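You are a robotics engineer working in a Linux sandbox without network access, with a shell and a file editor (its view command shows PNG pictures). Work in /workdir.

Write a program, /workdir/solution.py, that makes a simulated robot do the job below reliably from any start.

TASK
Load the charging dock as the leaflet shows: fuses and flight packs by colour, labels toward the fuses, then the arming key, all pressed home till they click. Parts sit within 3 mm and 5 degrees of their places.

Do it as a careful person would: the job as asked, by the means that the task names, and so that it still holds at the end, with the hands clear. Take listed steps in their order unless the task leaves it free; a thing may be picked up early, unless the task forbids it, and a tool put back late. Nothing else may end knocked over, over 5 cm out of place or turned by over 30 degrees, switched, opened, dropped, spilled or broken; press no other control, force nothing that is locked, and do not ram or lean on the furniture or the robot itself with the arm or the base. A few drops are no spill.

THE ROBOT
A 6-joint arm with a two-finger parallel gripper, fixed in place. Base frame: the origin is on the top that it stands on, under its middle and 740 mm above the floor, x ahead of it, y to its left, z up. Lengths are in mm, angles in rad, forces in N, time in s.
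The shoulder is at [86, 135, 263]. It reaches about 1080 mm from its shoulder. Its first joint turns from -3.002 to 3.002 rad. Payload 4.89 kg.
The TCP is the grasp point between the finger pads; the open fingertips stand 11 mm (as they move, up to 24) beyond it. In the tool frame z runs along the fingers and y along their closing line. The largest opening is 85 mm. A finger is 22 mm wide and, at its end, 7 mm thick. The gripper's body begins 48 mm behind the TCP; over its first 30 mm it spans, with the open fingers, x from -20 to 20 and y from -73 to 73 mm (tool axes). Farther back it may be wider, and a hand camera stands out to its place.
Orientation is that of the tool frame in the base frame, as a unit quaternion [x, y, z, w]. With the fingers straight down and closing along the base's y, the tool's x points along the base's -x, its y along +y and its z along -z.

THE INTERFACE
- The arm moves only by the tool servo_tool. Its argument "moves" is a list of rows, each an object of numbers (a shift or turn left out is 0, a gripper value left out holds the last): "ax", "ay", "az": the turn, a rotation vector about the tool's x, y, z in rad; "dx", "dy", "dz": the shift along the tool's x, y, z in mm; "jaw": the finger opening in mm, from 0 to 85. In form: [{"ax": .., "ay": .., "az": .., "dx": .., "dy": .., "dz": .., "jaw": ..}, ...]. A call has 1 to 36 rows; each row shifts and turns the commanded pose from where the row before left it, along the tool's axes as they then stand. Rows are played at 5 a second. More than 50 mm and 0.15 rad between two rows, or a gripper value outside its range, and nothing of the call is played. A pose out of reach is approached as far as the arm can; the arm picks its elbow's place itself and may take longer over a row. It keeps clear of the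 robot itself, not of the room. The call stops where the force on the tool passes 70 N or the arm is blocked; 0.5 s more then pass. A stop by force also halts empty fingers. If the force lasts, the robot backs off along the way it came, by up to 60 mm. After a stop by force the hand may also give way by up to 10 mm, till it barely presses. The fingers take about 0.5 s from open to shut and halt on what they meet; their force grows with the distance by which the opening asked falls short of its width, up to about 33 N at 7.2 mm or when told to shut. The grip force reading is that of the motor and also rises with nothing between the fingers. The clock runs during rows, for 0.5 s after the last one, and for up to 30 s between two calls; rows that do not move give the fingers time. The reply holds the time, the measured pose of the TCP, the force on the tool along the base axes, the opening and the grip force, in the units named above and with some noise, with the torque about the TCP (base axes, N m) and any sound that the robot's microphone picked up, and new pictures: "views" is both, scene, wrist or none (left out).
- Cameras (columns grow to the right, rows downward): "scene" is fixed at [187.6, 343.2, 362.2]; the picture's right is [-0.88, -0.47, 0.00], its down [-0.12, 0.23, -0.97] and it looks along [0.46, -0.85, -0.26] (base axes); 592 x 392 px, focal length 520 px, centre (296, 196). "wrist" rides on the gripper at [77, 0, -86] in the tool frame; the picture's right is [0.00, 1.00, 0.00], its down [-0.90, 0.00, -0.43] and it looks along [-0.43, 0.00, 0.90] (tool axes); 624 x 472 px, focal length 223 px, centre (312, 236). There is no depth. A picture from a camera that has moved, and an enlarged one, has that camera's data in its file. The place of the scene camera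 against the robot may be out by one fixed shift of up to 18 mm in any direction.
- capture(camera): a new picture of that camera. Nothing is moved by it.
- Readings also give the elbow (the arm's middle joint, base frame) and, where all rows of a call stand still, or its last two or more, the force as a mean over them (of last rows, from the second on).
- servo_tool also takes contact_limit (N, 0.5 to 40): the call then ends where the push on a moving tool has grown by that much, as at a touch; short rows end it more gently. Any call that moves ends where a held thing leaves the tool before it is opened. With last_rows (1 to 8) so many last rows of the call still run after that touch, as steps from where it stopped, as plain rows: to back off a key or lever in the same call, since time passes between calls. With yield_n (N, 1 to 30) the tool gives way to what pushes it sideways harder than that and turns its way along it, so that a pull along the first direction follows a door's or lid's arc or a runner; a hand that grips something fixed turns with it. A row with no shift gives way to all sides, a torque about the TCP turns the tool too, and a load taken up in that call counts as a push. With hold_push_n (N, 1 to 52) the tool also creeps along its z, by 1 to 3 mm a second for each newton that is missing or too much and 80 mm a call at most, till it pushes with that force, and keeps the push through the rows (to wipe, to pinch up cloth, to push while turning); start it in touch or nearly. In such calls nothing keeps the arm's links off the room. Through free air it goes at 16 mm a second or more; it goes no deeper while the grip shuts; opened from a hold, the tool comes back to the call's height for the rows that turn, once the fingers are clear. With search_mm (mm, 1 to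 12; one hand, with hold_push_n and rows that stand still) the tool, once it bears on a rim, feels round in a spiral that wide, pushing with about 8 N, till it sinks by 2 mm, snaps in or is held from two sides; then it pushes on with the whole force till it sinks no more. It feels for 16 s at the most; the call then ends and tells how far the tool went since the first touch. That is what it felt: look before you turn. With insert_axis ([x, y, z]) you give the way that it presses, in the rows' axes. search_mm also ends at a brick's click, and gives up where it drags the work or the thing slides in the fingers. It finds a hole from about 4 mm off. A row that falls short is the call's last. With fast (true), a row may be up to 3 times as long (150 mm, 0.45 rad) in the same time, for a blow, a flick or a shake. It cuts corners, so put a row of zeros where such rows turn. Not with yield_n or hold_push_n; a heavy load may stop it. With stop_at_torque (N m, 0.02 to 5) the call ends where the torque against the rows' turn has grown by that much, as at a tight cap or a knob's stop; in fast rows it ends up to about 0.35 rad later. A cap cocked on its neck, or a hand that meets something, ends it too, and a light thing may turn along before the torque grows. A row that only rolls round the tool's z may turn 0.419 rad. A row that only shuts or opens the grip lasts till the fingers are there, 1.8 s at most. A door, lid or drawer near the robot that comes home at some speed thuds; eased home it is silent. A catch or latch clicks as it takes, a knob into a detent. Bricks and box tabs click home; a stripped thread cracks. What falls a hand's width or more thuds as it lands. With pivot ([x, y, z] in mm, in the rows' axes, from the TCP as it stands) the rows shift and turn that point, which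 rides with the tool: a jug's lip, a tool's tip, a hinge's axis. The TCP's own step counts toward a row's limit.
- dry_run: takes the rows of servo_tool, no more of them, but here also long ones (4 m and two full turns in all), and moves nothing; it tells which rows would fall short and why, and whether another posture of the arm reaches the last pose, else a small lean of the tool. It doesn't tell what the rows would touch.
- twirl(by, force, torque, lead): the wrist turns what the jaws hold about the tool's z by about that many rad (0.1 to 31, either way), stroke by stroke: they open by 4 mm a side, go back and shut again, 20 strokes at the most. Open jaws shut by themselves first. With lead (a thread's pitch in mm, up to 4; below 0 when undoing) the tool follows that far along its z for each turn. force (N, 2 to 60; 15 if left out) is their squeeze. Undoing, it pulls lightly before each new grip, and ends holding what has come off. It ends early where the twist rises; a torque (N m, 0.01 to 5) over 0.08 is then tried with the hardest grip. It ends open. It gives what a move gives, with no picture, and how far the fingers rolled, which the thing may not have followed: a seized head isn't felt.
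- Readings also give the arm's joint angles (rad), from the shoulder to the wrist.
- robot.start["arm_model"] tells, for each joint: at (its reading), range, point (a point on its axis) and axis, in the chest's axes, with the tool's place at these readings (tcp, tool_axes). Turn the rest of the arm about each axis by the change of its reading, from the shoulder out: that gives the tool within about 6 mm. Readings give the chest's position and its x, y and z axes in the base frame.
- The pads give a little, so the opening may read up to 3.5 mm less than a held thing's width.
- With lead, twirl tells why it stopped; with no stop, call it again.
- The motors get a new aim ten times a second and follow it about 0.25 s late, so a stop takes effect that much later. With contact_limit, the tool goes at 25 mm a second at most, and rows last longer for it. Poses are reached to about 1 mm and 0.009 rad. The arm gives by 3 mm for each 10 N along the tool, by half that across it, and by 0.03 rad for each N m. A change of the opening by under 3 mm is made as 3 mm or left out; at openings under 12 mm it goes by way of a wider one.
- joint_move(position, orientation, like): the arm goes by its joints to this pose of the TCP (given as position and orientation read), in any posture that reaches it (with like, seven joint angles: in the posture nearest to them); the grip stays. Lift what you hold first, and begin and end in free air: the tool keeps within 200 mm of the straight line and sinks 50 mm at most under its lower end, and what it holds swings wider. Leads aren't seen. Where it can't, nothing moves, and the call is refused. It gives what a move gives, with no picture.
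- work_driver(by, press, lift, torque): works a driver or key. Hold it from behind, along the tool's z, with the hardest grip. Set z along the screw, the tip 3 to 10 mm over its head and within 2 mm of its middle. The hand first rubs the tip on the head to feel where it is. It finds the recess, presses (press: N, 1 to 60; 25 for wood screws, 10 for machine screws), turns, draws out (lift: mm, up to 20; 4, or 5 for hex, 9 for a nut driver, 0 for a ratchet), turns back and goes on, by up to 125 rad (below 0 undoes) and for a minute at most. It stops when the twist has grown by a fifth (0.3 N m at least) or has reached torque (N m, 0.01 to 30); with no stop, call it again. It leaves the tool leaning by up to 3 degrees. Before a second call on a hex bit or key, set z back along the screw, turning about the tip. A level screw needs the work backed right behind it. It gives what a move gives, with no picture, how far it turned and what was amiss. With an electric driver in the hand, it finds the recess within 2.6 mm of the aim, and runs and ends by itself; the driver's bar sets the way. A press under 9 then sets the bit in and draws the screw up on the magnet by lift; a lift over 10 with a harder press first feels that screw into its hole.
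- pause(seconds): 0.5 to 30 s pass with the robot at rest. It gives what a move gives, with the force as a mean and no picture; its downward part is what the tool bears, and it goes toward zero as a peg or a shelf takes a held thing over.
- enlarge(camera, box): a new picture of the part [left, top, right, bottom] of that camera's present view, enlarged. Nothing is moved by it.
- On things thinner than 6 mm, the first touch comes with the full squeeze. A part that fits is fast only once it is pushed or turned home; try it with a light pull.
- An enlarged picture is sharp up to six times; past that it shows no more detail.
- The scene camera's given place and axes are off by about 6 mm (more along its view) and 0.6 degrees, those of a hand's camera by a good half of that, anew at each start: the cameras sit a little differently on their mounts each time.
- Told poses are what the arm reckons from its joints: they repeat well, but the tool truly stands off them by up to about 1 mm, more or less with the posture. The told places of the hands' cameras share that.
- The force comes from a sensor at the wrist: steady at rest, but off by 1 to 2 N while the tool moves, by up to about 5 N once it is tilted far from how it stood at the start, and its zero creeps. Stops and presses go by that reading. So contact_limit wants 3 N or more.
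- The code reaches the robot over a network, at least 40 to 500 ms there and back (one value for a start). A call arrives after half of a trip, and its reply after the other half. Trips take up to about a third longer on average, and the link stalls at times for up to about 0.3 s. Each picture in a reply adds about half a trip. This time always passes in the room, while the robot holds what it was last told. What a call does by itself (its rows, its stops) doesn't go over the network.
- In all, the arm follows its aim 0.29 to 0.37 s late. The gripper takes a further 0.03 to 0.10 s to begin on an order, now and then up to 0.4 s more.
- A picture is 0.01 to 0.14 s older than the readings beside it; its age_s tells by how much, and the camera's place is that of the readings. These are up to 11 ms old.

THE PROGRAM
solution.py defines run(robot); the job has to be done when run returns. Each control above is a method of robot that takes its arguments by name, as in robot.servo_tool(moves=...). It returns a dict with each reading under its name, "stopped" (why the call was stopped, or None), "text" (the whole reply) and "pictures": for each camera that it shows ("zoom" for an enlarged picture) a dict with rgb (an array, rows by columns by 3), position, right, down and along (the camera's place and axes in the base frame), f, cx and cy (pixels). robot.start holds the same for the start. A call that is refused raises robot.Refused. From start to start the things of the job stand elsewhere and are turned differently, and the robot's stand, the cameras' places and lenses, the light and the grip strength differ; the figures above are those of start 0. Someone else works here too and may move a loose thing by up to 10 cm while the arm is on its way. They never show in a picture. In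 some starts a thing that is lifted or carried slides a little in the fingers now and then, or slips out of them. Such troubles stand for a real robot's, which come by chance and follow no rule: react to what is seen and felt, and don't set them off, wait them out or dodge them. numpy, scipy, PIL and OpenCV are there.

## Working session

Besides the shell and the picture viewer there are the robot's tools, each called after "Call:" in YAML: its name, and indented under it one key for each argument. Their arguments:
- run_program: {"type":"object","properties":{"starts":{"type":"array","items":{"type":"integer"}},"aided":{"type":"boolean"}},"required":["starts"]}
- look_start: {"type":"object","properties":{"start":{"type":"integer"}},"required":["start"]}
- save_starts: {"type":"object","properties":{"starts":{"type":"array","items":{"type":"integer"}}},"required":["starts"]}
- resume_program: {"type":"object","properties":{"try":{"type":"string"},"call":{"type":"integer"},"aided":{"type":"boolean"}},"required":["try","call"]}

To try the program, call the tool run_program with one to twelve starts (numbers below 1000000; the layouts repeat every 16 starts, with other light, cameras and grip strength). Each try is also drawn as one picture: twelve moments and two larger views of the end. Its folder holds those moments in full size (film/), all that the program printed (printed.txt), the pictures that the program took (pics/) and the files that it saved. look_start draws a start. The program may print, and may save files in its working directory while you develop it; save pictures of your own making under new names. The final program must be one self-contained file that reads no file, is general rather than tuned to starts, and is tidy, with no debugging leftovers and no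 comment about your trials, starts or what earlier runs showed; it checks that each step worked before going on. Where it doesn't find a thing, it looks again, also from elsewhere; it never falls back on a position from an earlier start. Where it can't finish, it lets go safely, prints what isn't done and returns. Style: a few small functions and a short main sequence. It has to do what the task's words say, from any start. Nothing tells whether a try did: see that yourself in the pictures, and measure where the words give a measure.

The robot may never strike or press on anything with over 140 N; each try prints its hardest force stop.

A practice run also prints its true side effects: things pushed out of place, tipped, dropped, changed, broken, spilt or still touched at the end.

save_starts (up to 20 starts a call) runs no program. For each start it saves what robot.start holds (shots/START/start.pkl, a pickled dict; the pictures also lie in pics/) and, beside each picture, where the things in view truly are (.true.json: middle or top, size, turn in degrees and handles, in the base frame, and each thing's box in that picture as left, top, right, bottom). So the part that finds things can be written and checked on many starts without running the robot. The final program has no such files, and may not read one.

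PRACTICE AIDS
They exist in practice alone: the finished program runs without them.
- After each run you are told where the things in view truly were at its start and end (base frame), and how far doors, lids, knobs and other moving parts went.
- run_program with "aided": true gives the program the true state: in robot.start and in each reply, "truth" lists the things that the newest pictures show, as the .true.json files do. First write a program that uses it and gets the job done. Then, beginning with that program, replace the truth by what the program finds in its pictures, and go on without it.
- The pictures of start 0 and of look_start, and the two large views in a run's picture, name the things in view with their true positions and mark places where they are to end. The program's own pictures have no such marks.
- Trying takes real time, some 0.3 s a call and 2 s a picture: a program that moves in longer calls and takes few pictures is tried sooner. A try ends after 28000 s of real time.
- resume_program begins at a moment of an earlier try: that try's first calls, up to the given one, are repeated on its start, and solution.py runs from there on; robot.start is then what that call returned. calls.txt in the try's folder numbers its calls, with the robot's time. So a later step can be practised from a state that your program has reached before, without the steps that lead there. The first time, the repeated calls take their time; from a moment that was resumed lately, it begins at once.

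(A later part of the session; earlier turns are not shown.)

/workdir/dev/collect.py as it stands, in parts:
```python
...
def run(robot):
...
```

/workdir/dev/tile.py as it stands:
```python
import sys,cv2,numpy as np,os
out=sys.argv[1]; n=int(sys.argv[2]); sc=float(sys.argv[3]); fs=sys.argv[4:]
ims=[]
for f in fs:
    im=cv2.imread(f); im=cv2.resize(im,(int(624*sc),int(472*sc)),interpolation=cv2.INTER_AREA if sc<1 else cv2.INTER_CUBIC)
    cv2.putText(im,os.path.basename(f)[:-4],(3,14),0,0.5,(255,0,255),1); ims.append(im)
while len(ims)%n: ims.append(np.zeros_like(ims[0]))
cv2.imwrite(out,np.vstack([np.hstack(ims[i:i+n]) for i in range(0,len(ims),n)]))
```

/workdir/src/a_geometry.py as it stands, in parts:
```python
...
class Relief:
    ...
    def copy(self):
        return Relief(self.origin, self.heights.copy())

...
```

```bash
cd /workdir && cat > dev/data.py <<'EOF'
import pickle,json,glob,os,sys,numpy as np,cv2
sys.path.insert(0,'/workdir')
def pic(path):
    j=json.load(open(path[:-4]+'.json')); j['rgb']=cv2.imread(path)[...,::-1].copy(); return j
def load(n):
    d=glob.glob(f'/workdir/runs/01[12]_start{n}')[0]
    T,log=pickle.load(open(d+'/log.pkl','rb'))
    fs=[f for f in sorted(glob.glob(d+'/pics/*.png')) if not os.path.basename(f).startswith('000')]
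    assert len(fs)==len(log)
    return T,[dict(tag=l[0],tool=l[1],width=l[2],file=f) for l,f in zip(log,fs)],d
EOF
cat runs/011_start19/pics/004_wrist.json; ls runs/011_start19/pics | grep true | head -3
python3 - <<'EOF'
import sys; sys.path.insert(0,'/workdir/dev')
from data import *
import subprocess
fs=[load(n)[1][0]['file'] for n in range(16,32)]
subprocess.run(['python3','/workdir/dev/tile.py','/workdir/v/over.png','4','0.75']+fs)
EOF
```

```text
{"position": [757.4, -126.8, 414.5], "right": [0.3628, 0.9319, 0.0011], "down": [0.8415, -0.3281, 0.4293], "along": [0.4005, -0.1548, -0.9031], "f": 223.0, "cx": 312.0, "cy": 236.0, "age_s": 0.033}
```

View /workdir/v/over.png

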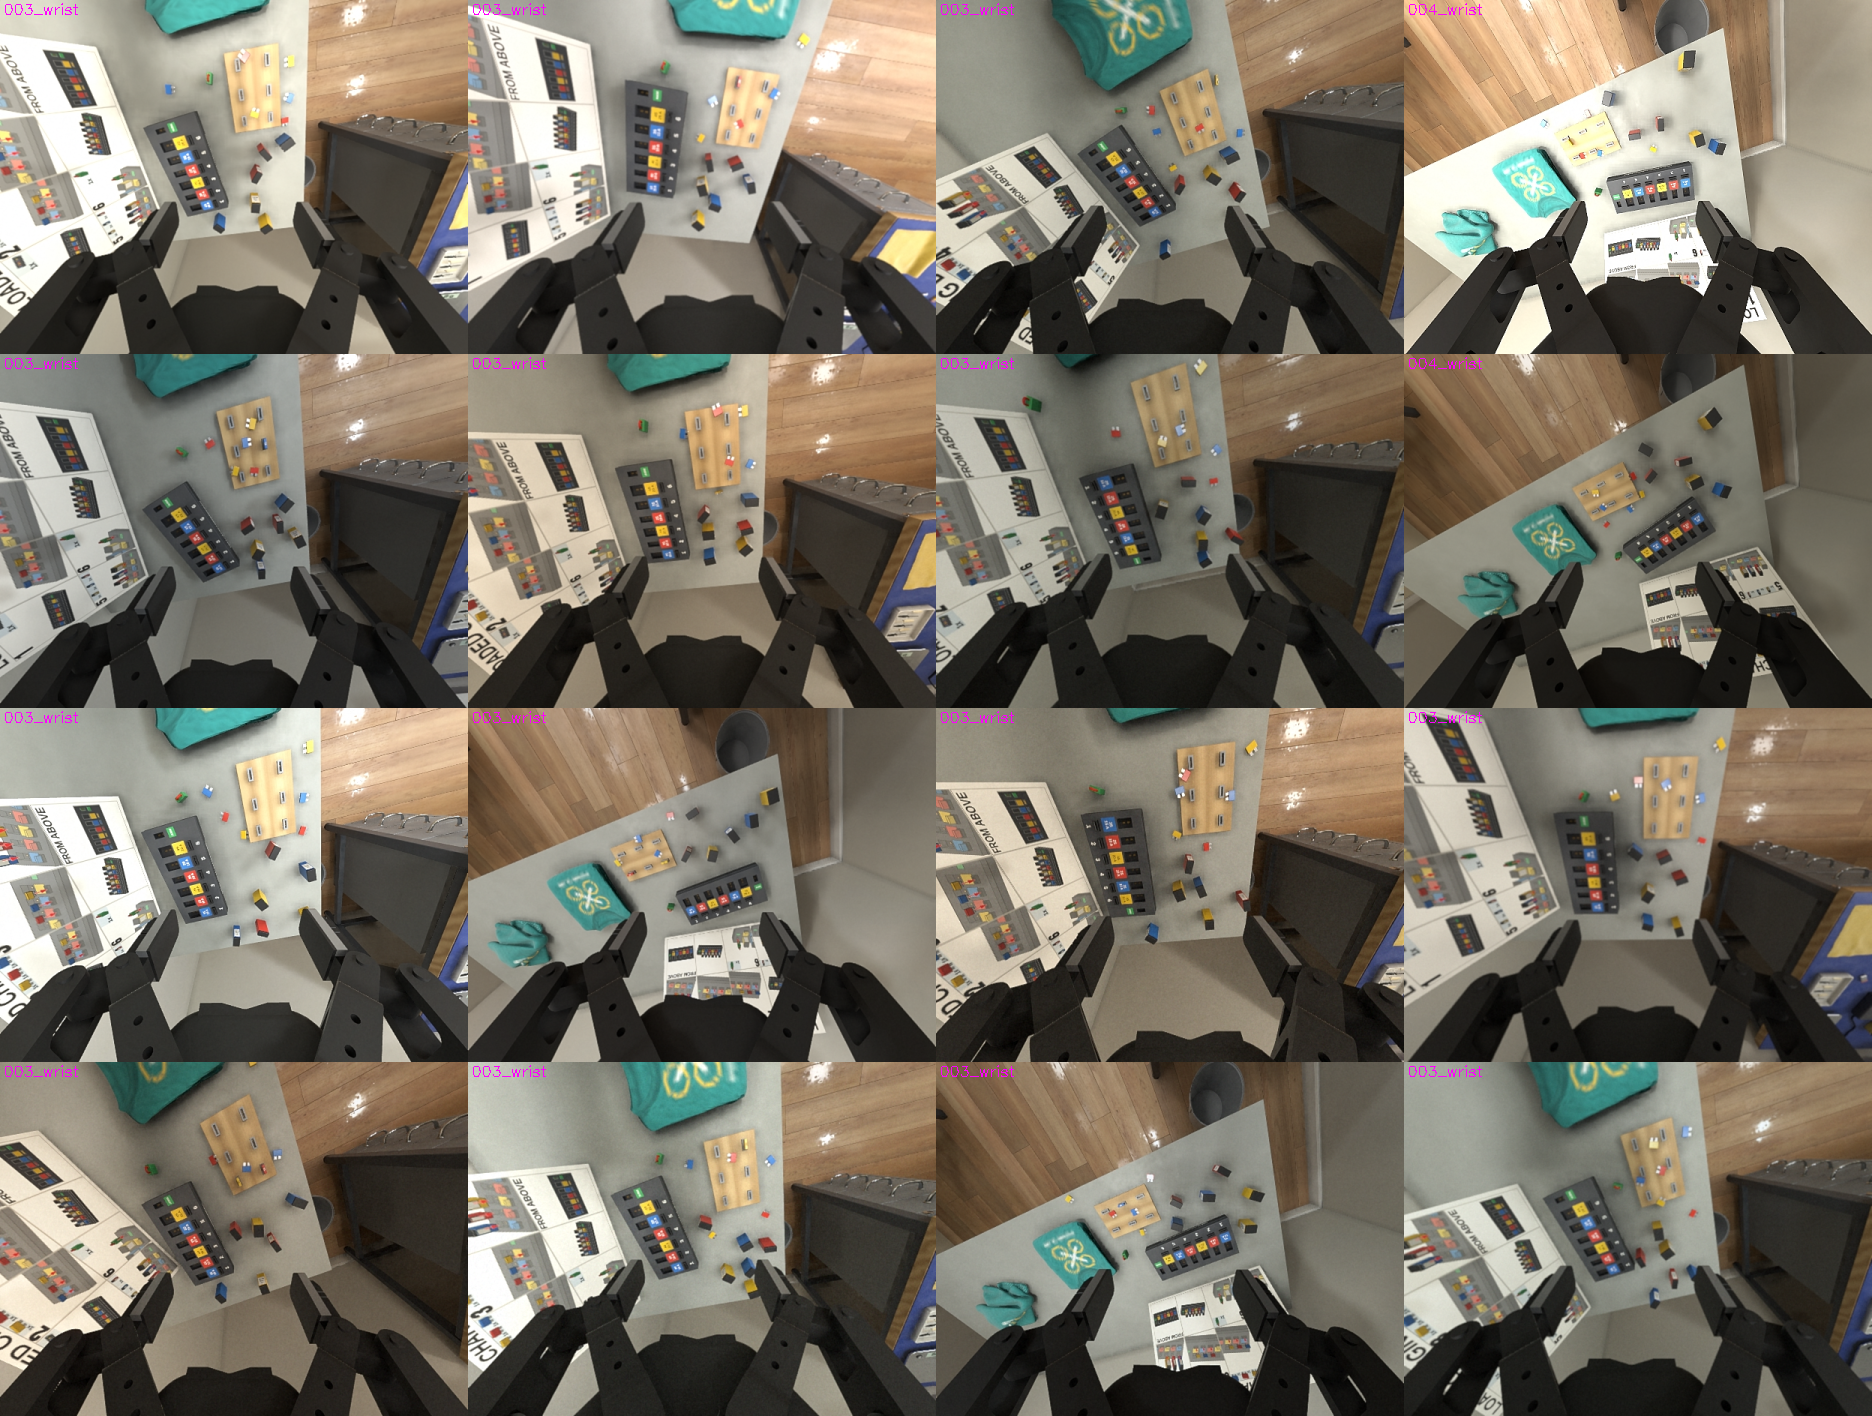

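```bash
cd /workdir && python3 - <<'EOF'
import sys; sys.path.insert(0,'/workdir/dev')
from data import *
import subprocess
fs=[l['file'] for l in load(19)[1][1:13]]
subprocess.run(['python3','/workdir/dev/tile.py','/workdir/v/a.png','4','0.75']+fs)
fs=[]
for n in range(16,32):
    T,L,d=load(n)
    fs+=[l['file'] for l in L if l['tag'][0]=='part' and 'fuse' in T[l['tag'][1]]['name']]
subprocess.run(['python3','/workdir/dev/tile.py','/workdir/v/b.png','12','0.26']+fs)
EOF
```

```text
(no output)
```

View /workdir/v/a.png

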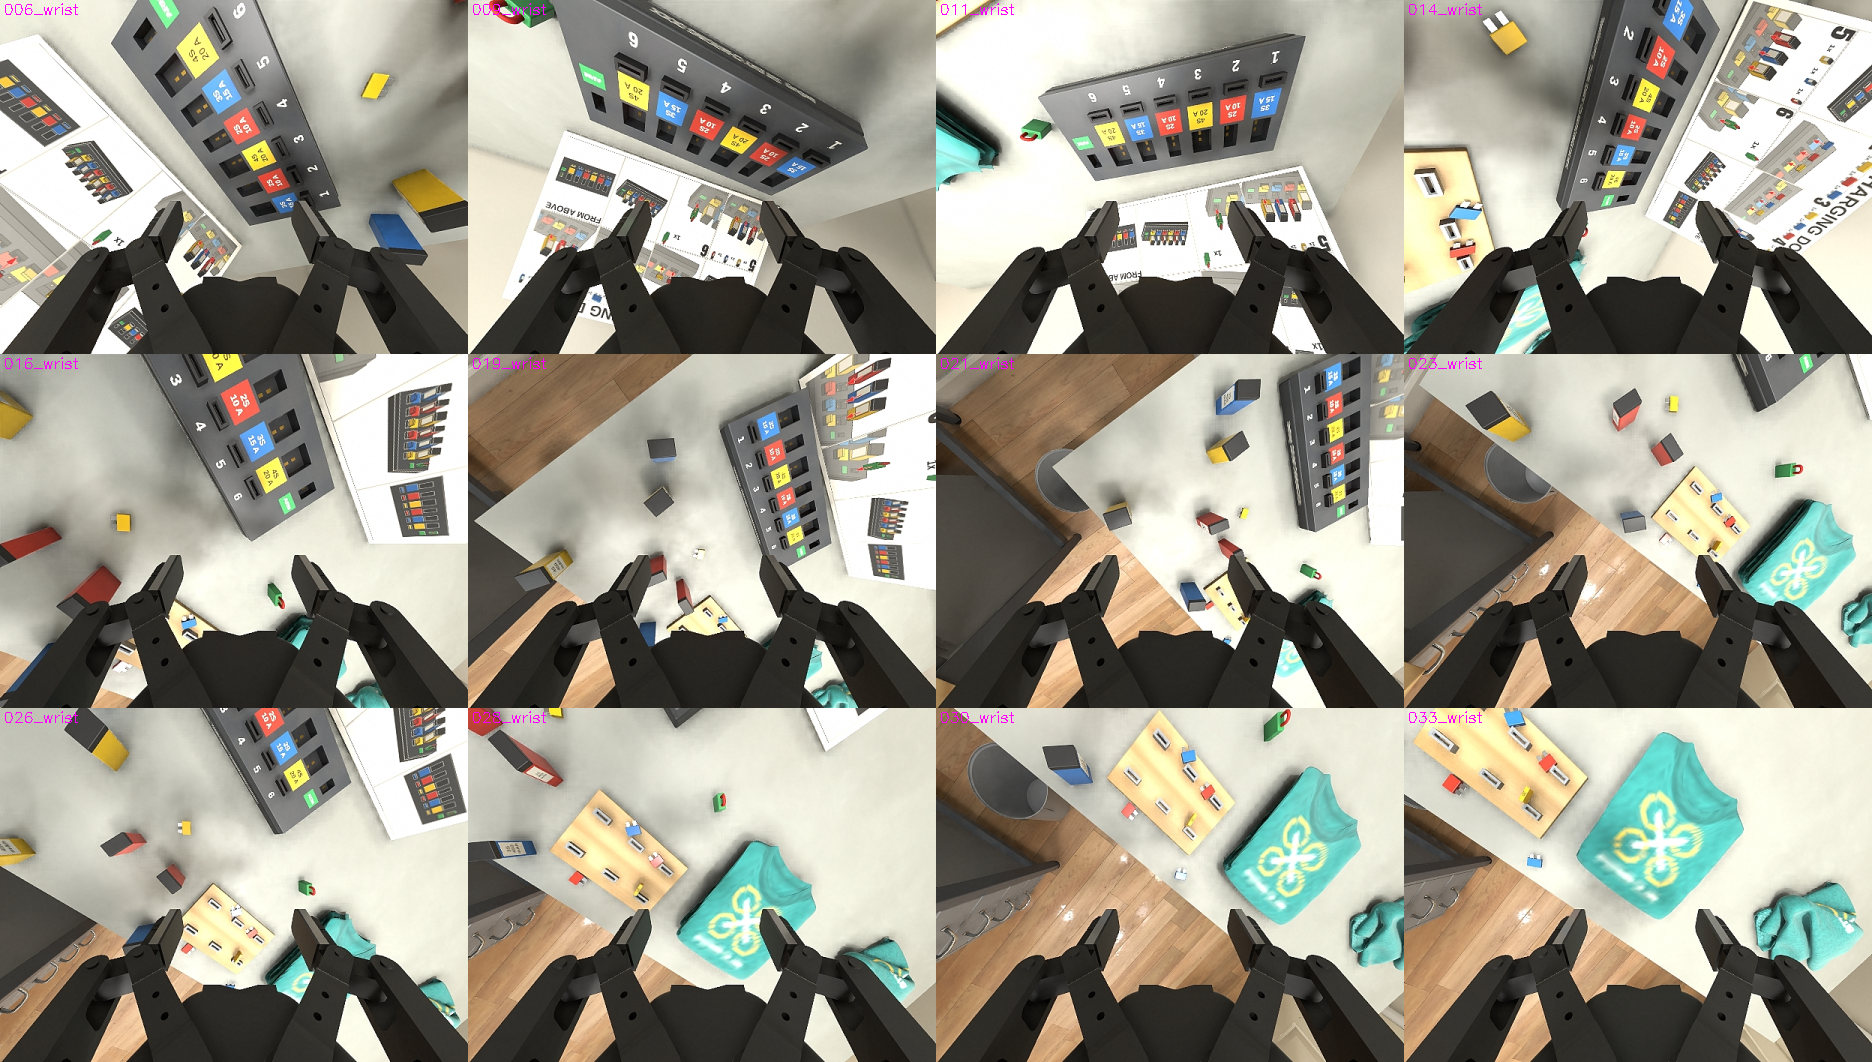

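View /workdir/v/b.png

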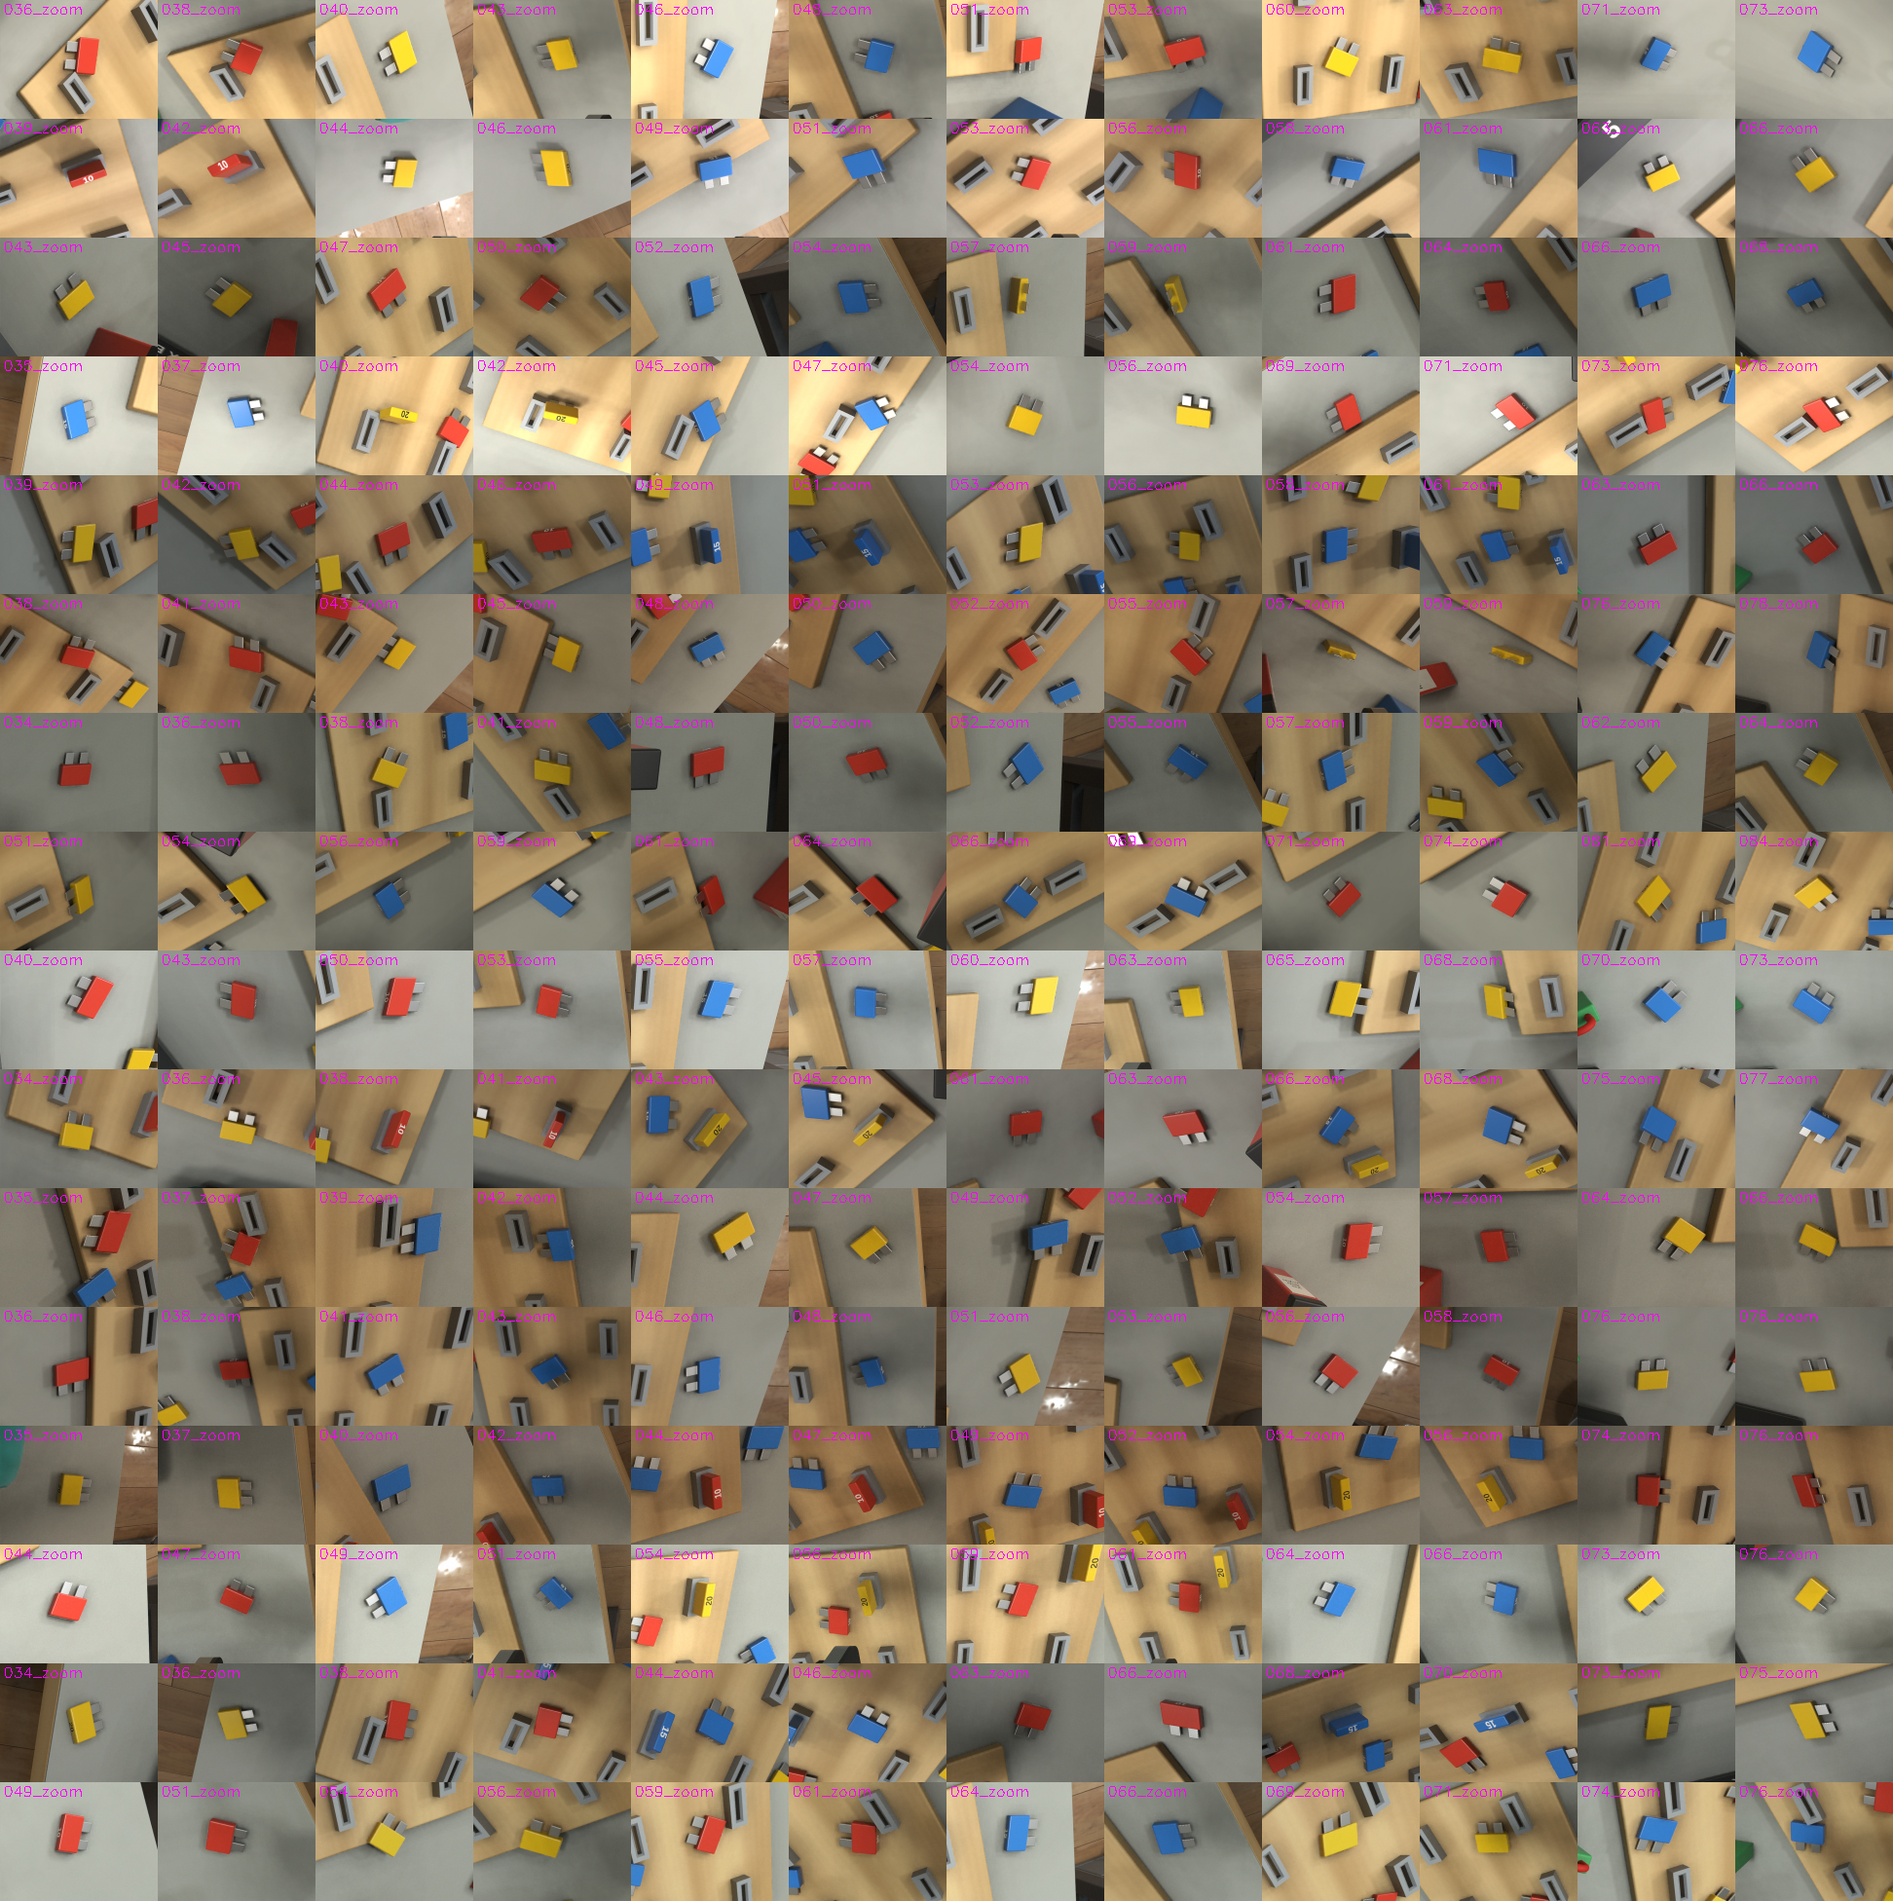

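```bash
cd /workdir && python3 - <<'EOF'
import json,glob,numpy as np
np.set_printoptions(precision=0,suppress=True,linewidth=200)
for n in range(16):
    T={}
    for f in glob.glob(f'shots/{n}/pics/*.true.json'):
        for i,t in enumerate(json.load(open(f))['things']): T[(t['name'],tuple(t['centre']))]=t
    T=list(T.values())
    d=[t for t in T if t['name']=='charging dock'][0]; a=np.radians(d['yaw']); R=np.array([[np.cos(a),-np.sin(a)],[np.sin(a),np.cos(a)]])
    loc=lambda t:(np.array(t['centre'][:2])-d['centre'][:2])@R
    P=np.array([loc(t) for t in T if t['name'].split()[-1] in('fuse','pack')]); s=np.sign(P[:,1].mean())
    key=[loc(t) for t in T if 'key' in t['name']][0]
    lf=[(loc(t)*[1,s],round((t['yaw']-d['yaw']+90)%180-90),t['size']) for t in T if 'leaflet' in t['name']]
    print(n,s,'x',P[:,0].min().round(),P[:,0].max().round(),'y',(P[:,1]*s).min().round(),(P[:,1]*s).max().round(),'key',key*[1,s],lf)
print(json.load(open('shots/2/pics/000_scene.true.json'))['things'][:3])
for n in range(16):
    for t in json.load(open(f'shots/{n}/pics/000_scene.true.json'))['things']:
        if 'fuse' in t['name'] and abs(t.get('tilt',0)-90)>1: print(n,{k:v for k,v in t.items() if k not in('box','name')})
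EOF
```

```text
0 -1.0 x -218.0 199.0 y 18.0 279.0 key [179. 112.] []
1 -1.0 x -194.0 258.0 y 104.0 270.0 key [164.  11.] [(array([ -37., -227.]), 2, [420.0, 193.0, 265.0])]
2 -1.0 x -250.0 121.0 y -47.0 297.0 key [154.  82.] []
3 -1.0 x -201.0 252.0 y 100.0 314.0 key [171.  24.] []
4 -1.0 x -169.0 171.0 y 107.0 252.0 key [184.  90.] []
5 -1.0 x -129.0 208.0 y 98.0 241.0 key [200.  18.] []
6 1.0 x -261.0 148.0 y 43.0 266.0 key [-279.  -96.] []
7 -1.0 x -246.0 124.0 y 37.0 239.0 key [163.  44.] []
8 -1.0 x -212.0 188.0 y 65.0 314.0 key [171.  45.] []
9 1.0 x -240.0 198.0 y 139.0 269.0 key [-167.   22.] []
10 1.0 x -214.0 196.0 y 42.0 291.0 key [-171.  -22.] []
11 -1.0 x -179.0 246.0 y 67.0 280.0 key [160.   4.] [(array([  70., -235.]), 7, [420.0, 193.0, 265.0])]
12 -1.0 x -200.0 272.0 y -3.0 268.0 key [184.  -5.] [(array([ 112., -225.]), 14, [420.0, 193.0, 265.0])]
13 -1.0 x -255.0 131.0 y 123.0 307.0 key [162.  73.] [(array([  21., -224.]), -12, [420.0, 193.0, 265.0])]
14 -1.0 x -205.0 253.0 y 12.0 282.0 key [198.  68.] []
15 -1.0 x -253.0 142.0 y 77.0 281.0 key [ 90. 106.] []
[{'name': 'charging dock', 'centre': [682.0, -218.0, 22.0], 'size': [260.0, 124.0, 44.0], 'yaw': -172.0, 'tilt': 0, 'foot_top_z': [0.0, 44.0], 'box': [122, 198, 245, 289]}, {'name': 'blue fuse', 'centre': [595.0, -106.0, 3.0], 'size': [19.0, 5.0, 19.0], 'yaw': -98.0, 'tilt': 90, 'foot_top_z': [0.0, 5.0], 'box': [260, 232, 272, 239]}, {'name': 'blue flight pack', 'centre': [936.0, -230.0, 29.0], 'size': [19.0, 30.0, 58.0], 'yaw': -168.0, 'tilt': 0, 'foot_top_z': [0.0, 58.0], 'box': [71, 289, 102, 331]}]
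1 {'centre': [566.0, -127.0, 19.0], 'size': [19.0, 5.0, 19.0], 'yaw': 135.0, 'tilt': 0, 'foot_top_z': [9.0, 28.0]}
2 {'centre': [542.0, 56.0, 10.0], 'size': [19.0, 5.0, 19.0], 'yaw': 167.0, 'tilt': 180, 'foot_top_z': [0.0, 19.0]}
3 {'centre': [793.0, -348.0, -42.0], 'size': [19.0, 5.0, 19.0], 'yaw': -172.0, 'tilt': 4, 'foot_top_z': [-52.0, -32.0]}
4 {'centre': [645.0, 70.0, 19.0], 'size': [19.0, 5.0, 19.0], 'yaw': 180.0, 'tilt': 0, 'foot_top_z': [9.0, 28.0]}
5 {'centre': [554.0, 28.0, 6.0], 'size': [19.0, 5.0, 19.0], 'yaw': -15.0, 'tilt': 115, 'foot_top_z': [0.0, 12.0]}
5 {'centre': [687.0, 91.0, 10.0], 'size': [19.0, 5.0, 19.0], 'yaw': 102.0, 'tilt': 180, 'foot_top_z': [0.0, 19.0]}
7 {'centre': [799.0, -219.0, -54.0], 'size': [19.0, 5.0, 19.0], 'yaw': -177.0, 'tilt': 116, 'foot_top_z': [-60.0, -47.0]}
7 {'centre': [854.0, -219.0, -54.0], 'size': [19.0, 5.0, 19.0], 'yaw': 175.0, 'tilt': 115, 'foot_top_z': [-60.0, -47.0]}
8 {'centre': [653.0, 27.0, 6.0], 'size': [19.0, 5.0, 19.0], 'yaw': -9.0, 'tilt': 113, 'foot_top_z': [0.0, 12.0]}
9 {'centre': [840.0, -360.0, -41.0], 'size': [19.0, 5.0, 19.0], 'yaw': -90.0, 'tilt': 0, 'foot_top_z': [-51.0, -32.0]}
9 {'centre': [840.0, -250.0, -41.0], 'size': [19.0, 5.0, 19.0], 'yaw': -90.0, 'tilt': 0, 'foot_top_z': [-51.0, -32.0]}
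12 {'centre': [403.0, -375.0, 19.0], 'size': [19.0, 5.0, 19.0], 'yaw': 135.0, 'tilt': 0, 'foot_top_z': [9.0, 28.0]}
12 {'centre': [294.0, -393.0, 7.0], 'size': [19.0, 5.0, 19.0], 'yaw': -42.0, 'tilt': 117, 'foot_top_z': [0.0, 13.0]}
12 {'centre': [361.0, -417.0, 19.0], 'size': [19.0, 5.0, 19.0], 'yaw': 135.0, 'tilt': 0, 'foot_top_z': [9.0, 28.0]}
13 {'centre': [540.0, 120.0, 19.0], 'size': [19.0, 5.0, 19.0], 'yaw': 180.0, 'tilt': 0, 'foot_top_z': [9.0, 28.0]}
14 {'centre': [780.0, -305.0, -41.0], 'size': [19.0, 5.0, 19.0], 'yaw': -90.0, 'tilt': 0, 'foot_top_z': [-51.0, -32.0]}
```

```bash
cd /workdir && cat > dev/c1.py <<'EOF'
import sys; sys.path.insert(0,'/workdir/dev')
from data import *
import solution as S
np.set_printoptions(precision=2,suppress=True,linewidth=200)
rows=[]
for n in range(16,32):
    T,L,d=load(n)
    o=pic(L[0]['file'])['rgb'].astype(float).reshape(-1,3)
    m=o.max(1); k=((m-o.min(1))<0.22*m)&(m>60)&(m<245)
    wb=np.median(o[k]/o[k].mean(1,keepdims=True),0)
    ims=[pic(l['file'])['rgb'][::4,::4] for l in L if l['tag'][0]=='part' and 'yellow fuse' in T[l['tag'][1]]['name']]
    a=np.concatenate([i.reshape(-1,3) for i in ims]).astype(np.float32)/wb
    top=a.max(1)+20
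    x=(a[:,0]-a[:,1])/top; y=(a[:,1]-a[:,2])/top
    H=np.histogram2d(y,x,bins=200,range=[[-.1,.9],[-.3,.7]])[0]
    im=cv2.applyColorMap(np.uint8(np.clip(np.log1p(H)*50,0,255)),cv2.COLORMAP_INFERNO); im=cv2.resize(im,None,fx=2,fy=2,interpolation=0)
    for t in np.arange(0,.9,.2): cv2.line(im,(0,int((t+.1)*400)),(400,int((t+.1)*400)),(90,90,90)); cv2.line(im,(int((t+.3)*400),0),(int((t+.3)*400),400),(90,90,90))
    cv2.putText(im,f'{n} {wb}',(5,15),0,.45,(255,255,255)); rows.append(im)
cv2.imwrite('v/a.png',np.vstack([np.hstack(rows[i:i+4]) for i in range(0,16,4)]))
EOF
python3 dev/c1.py
```

```text
(no output)
```

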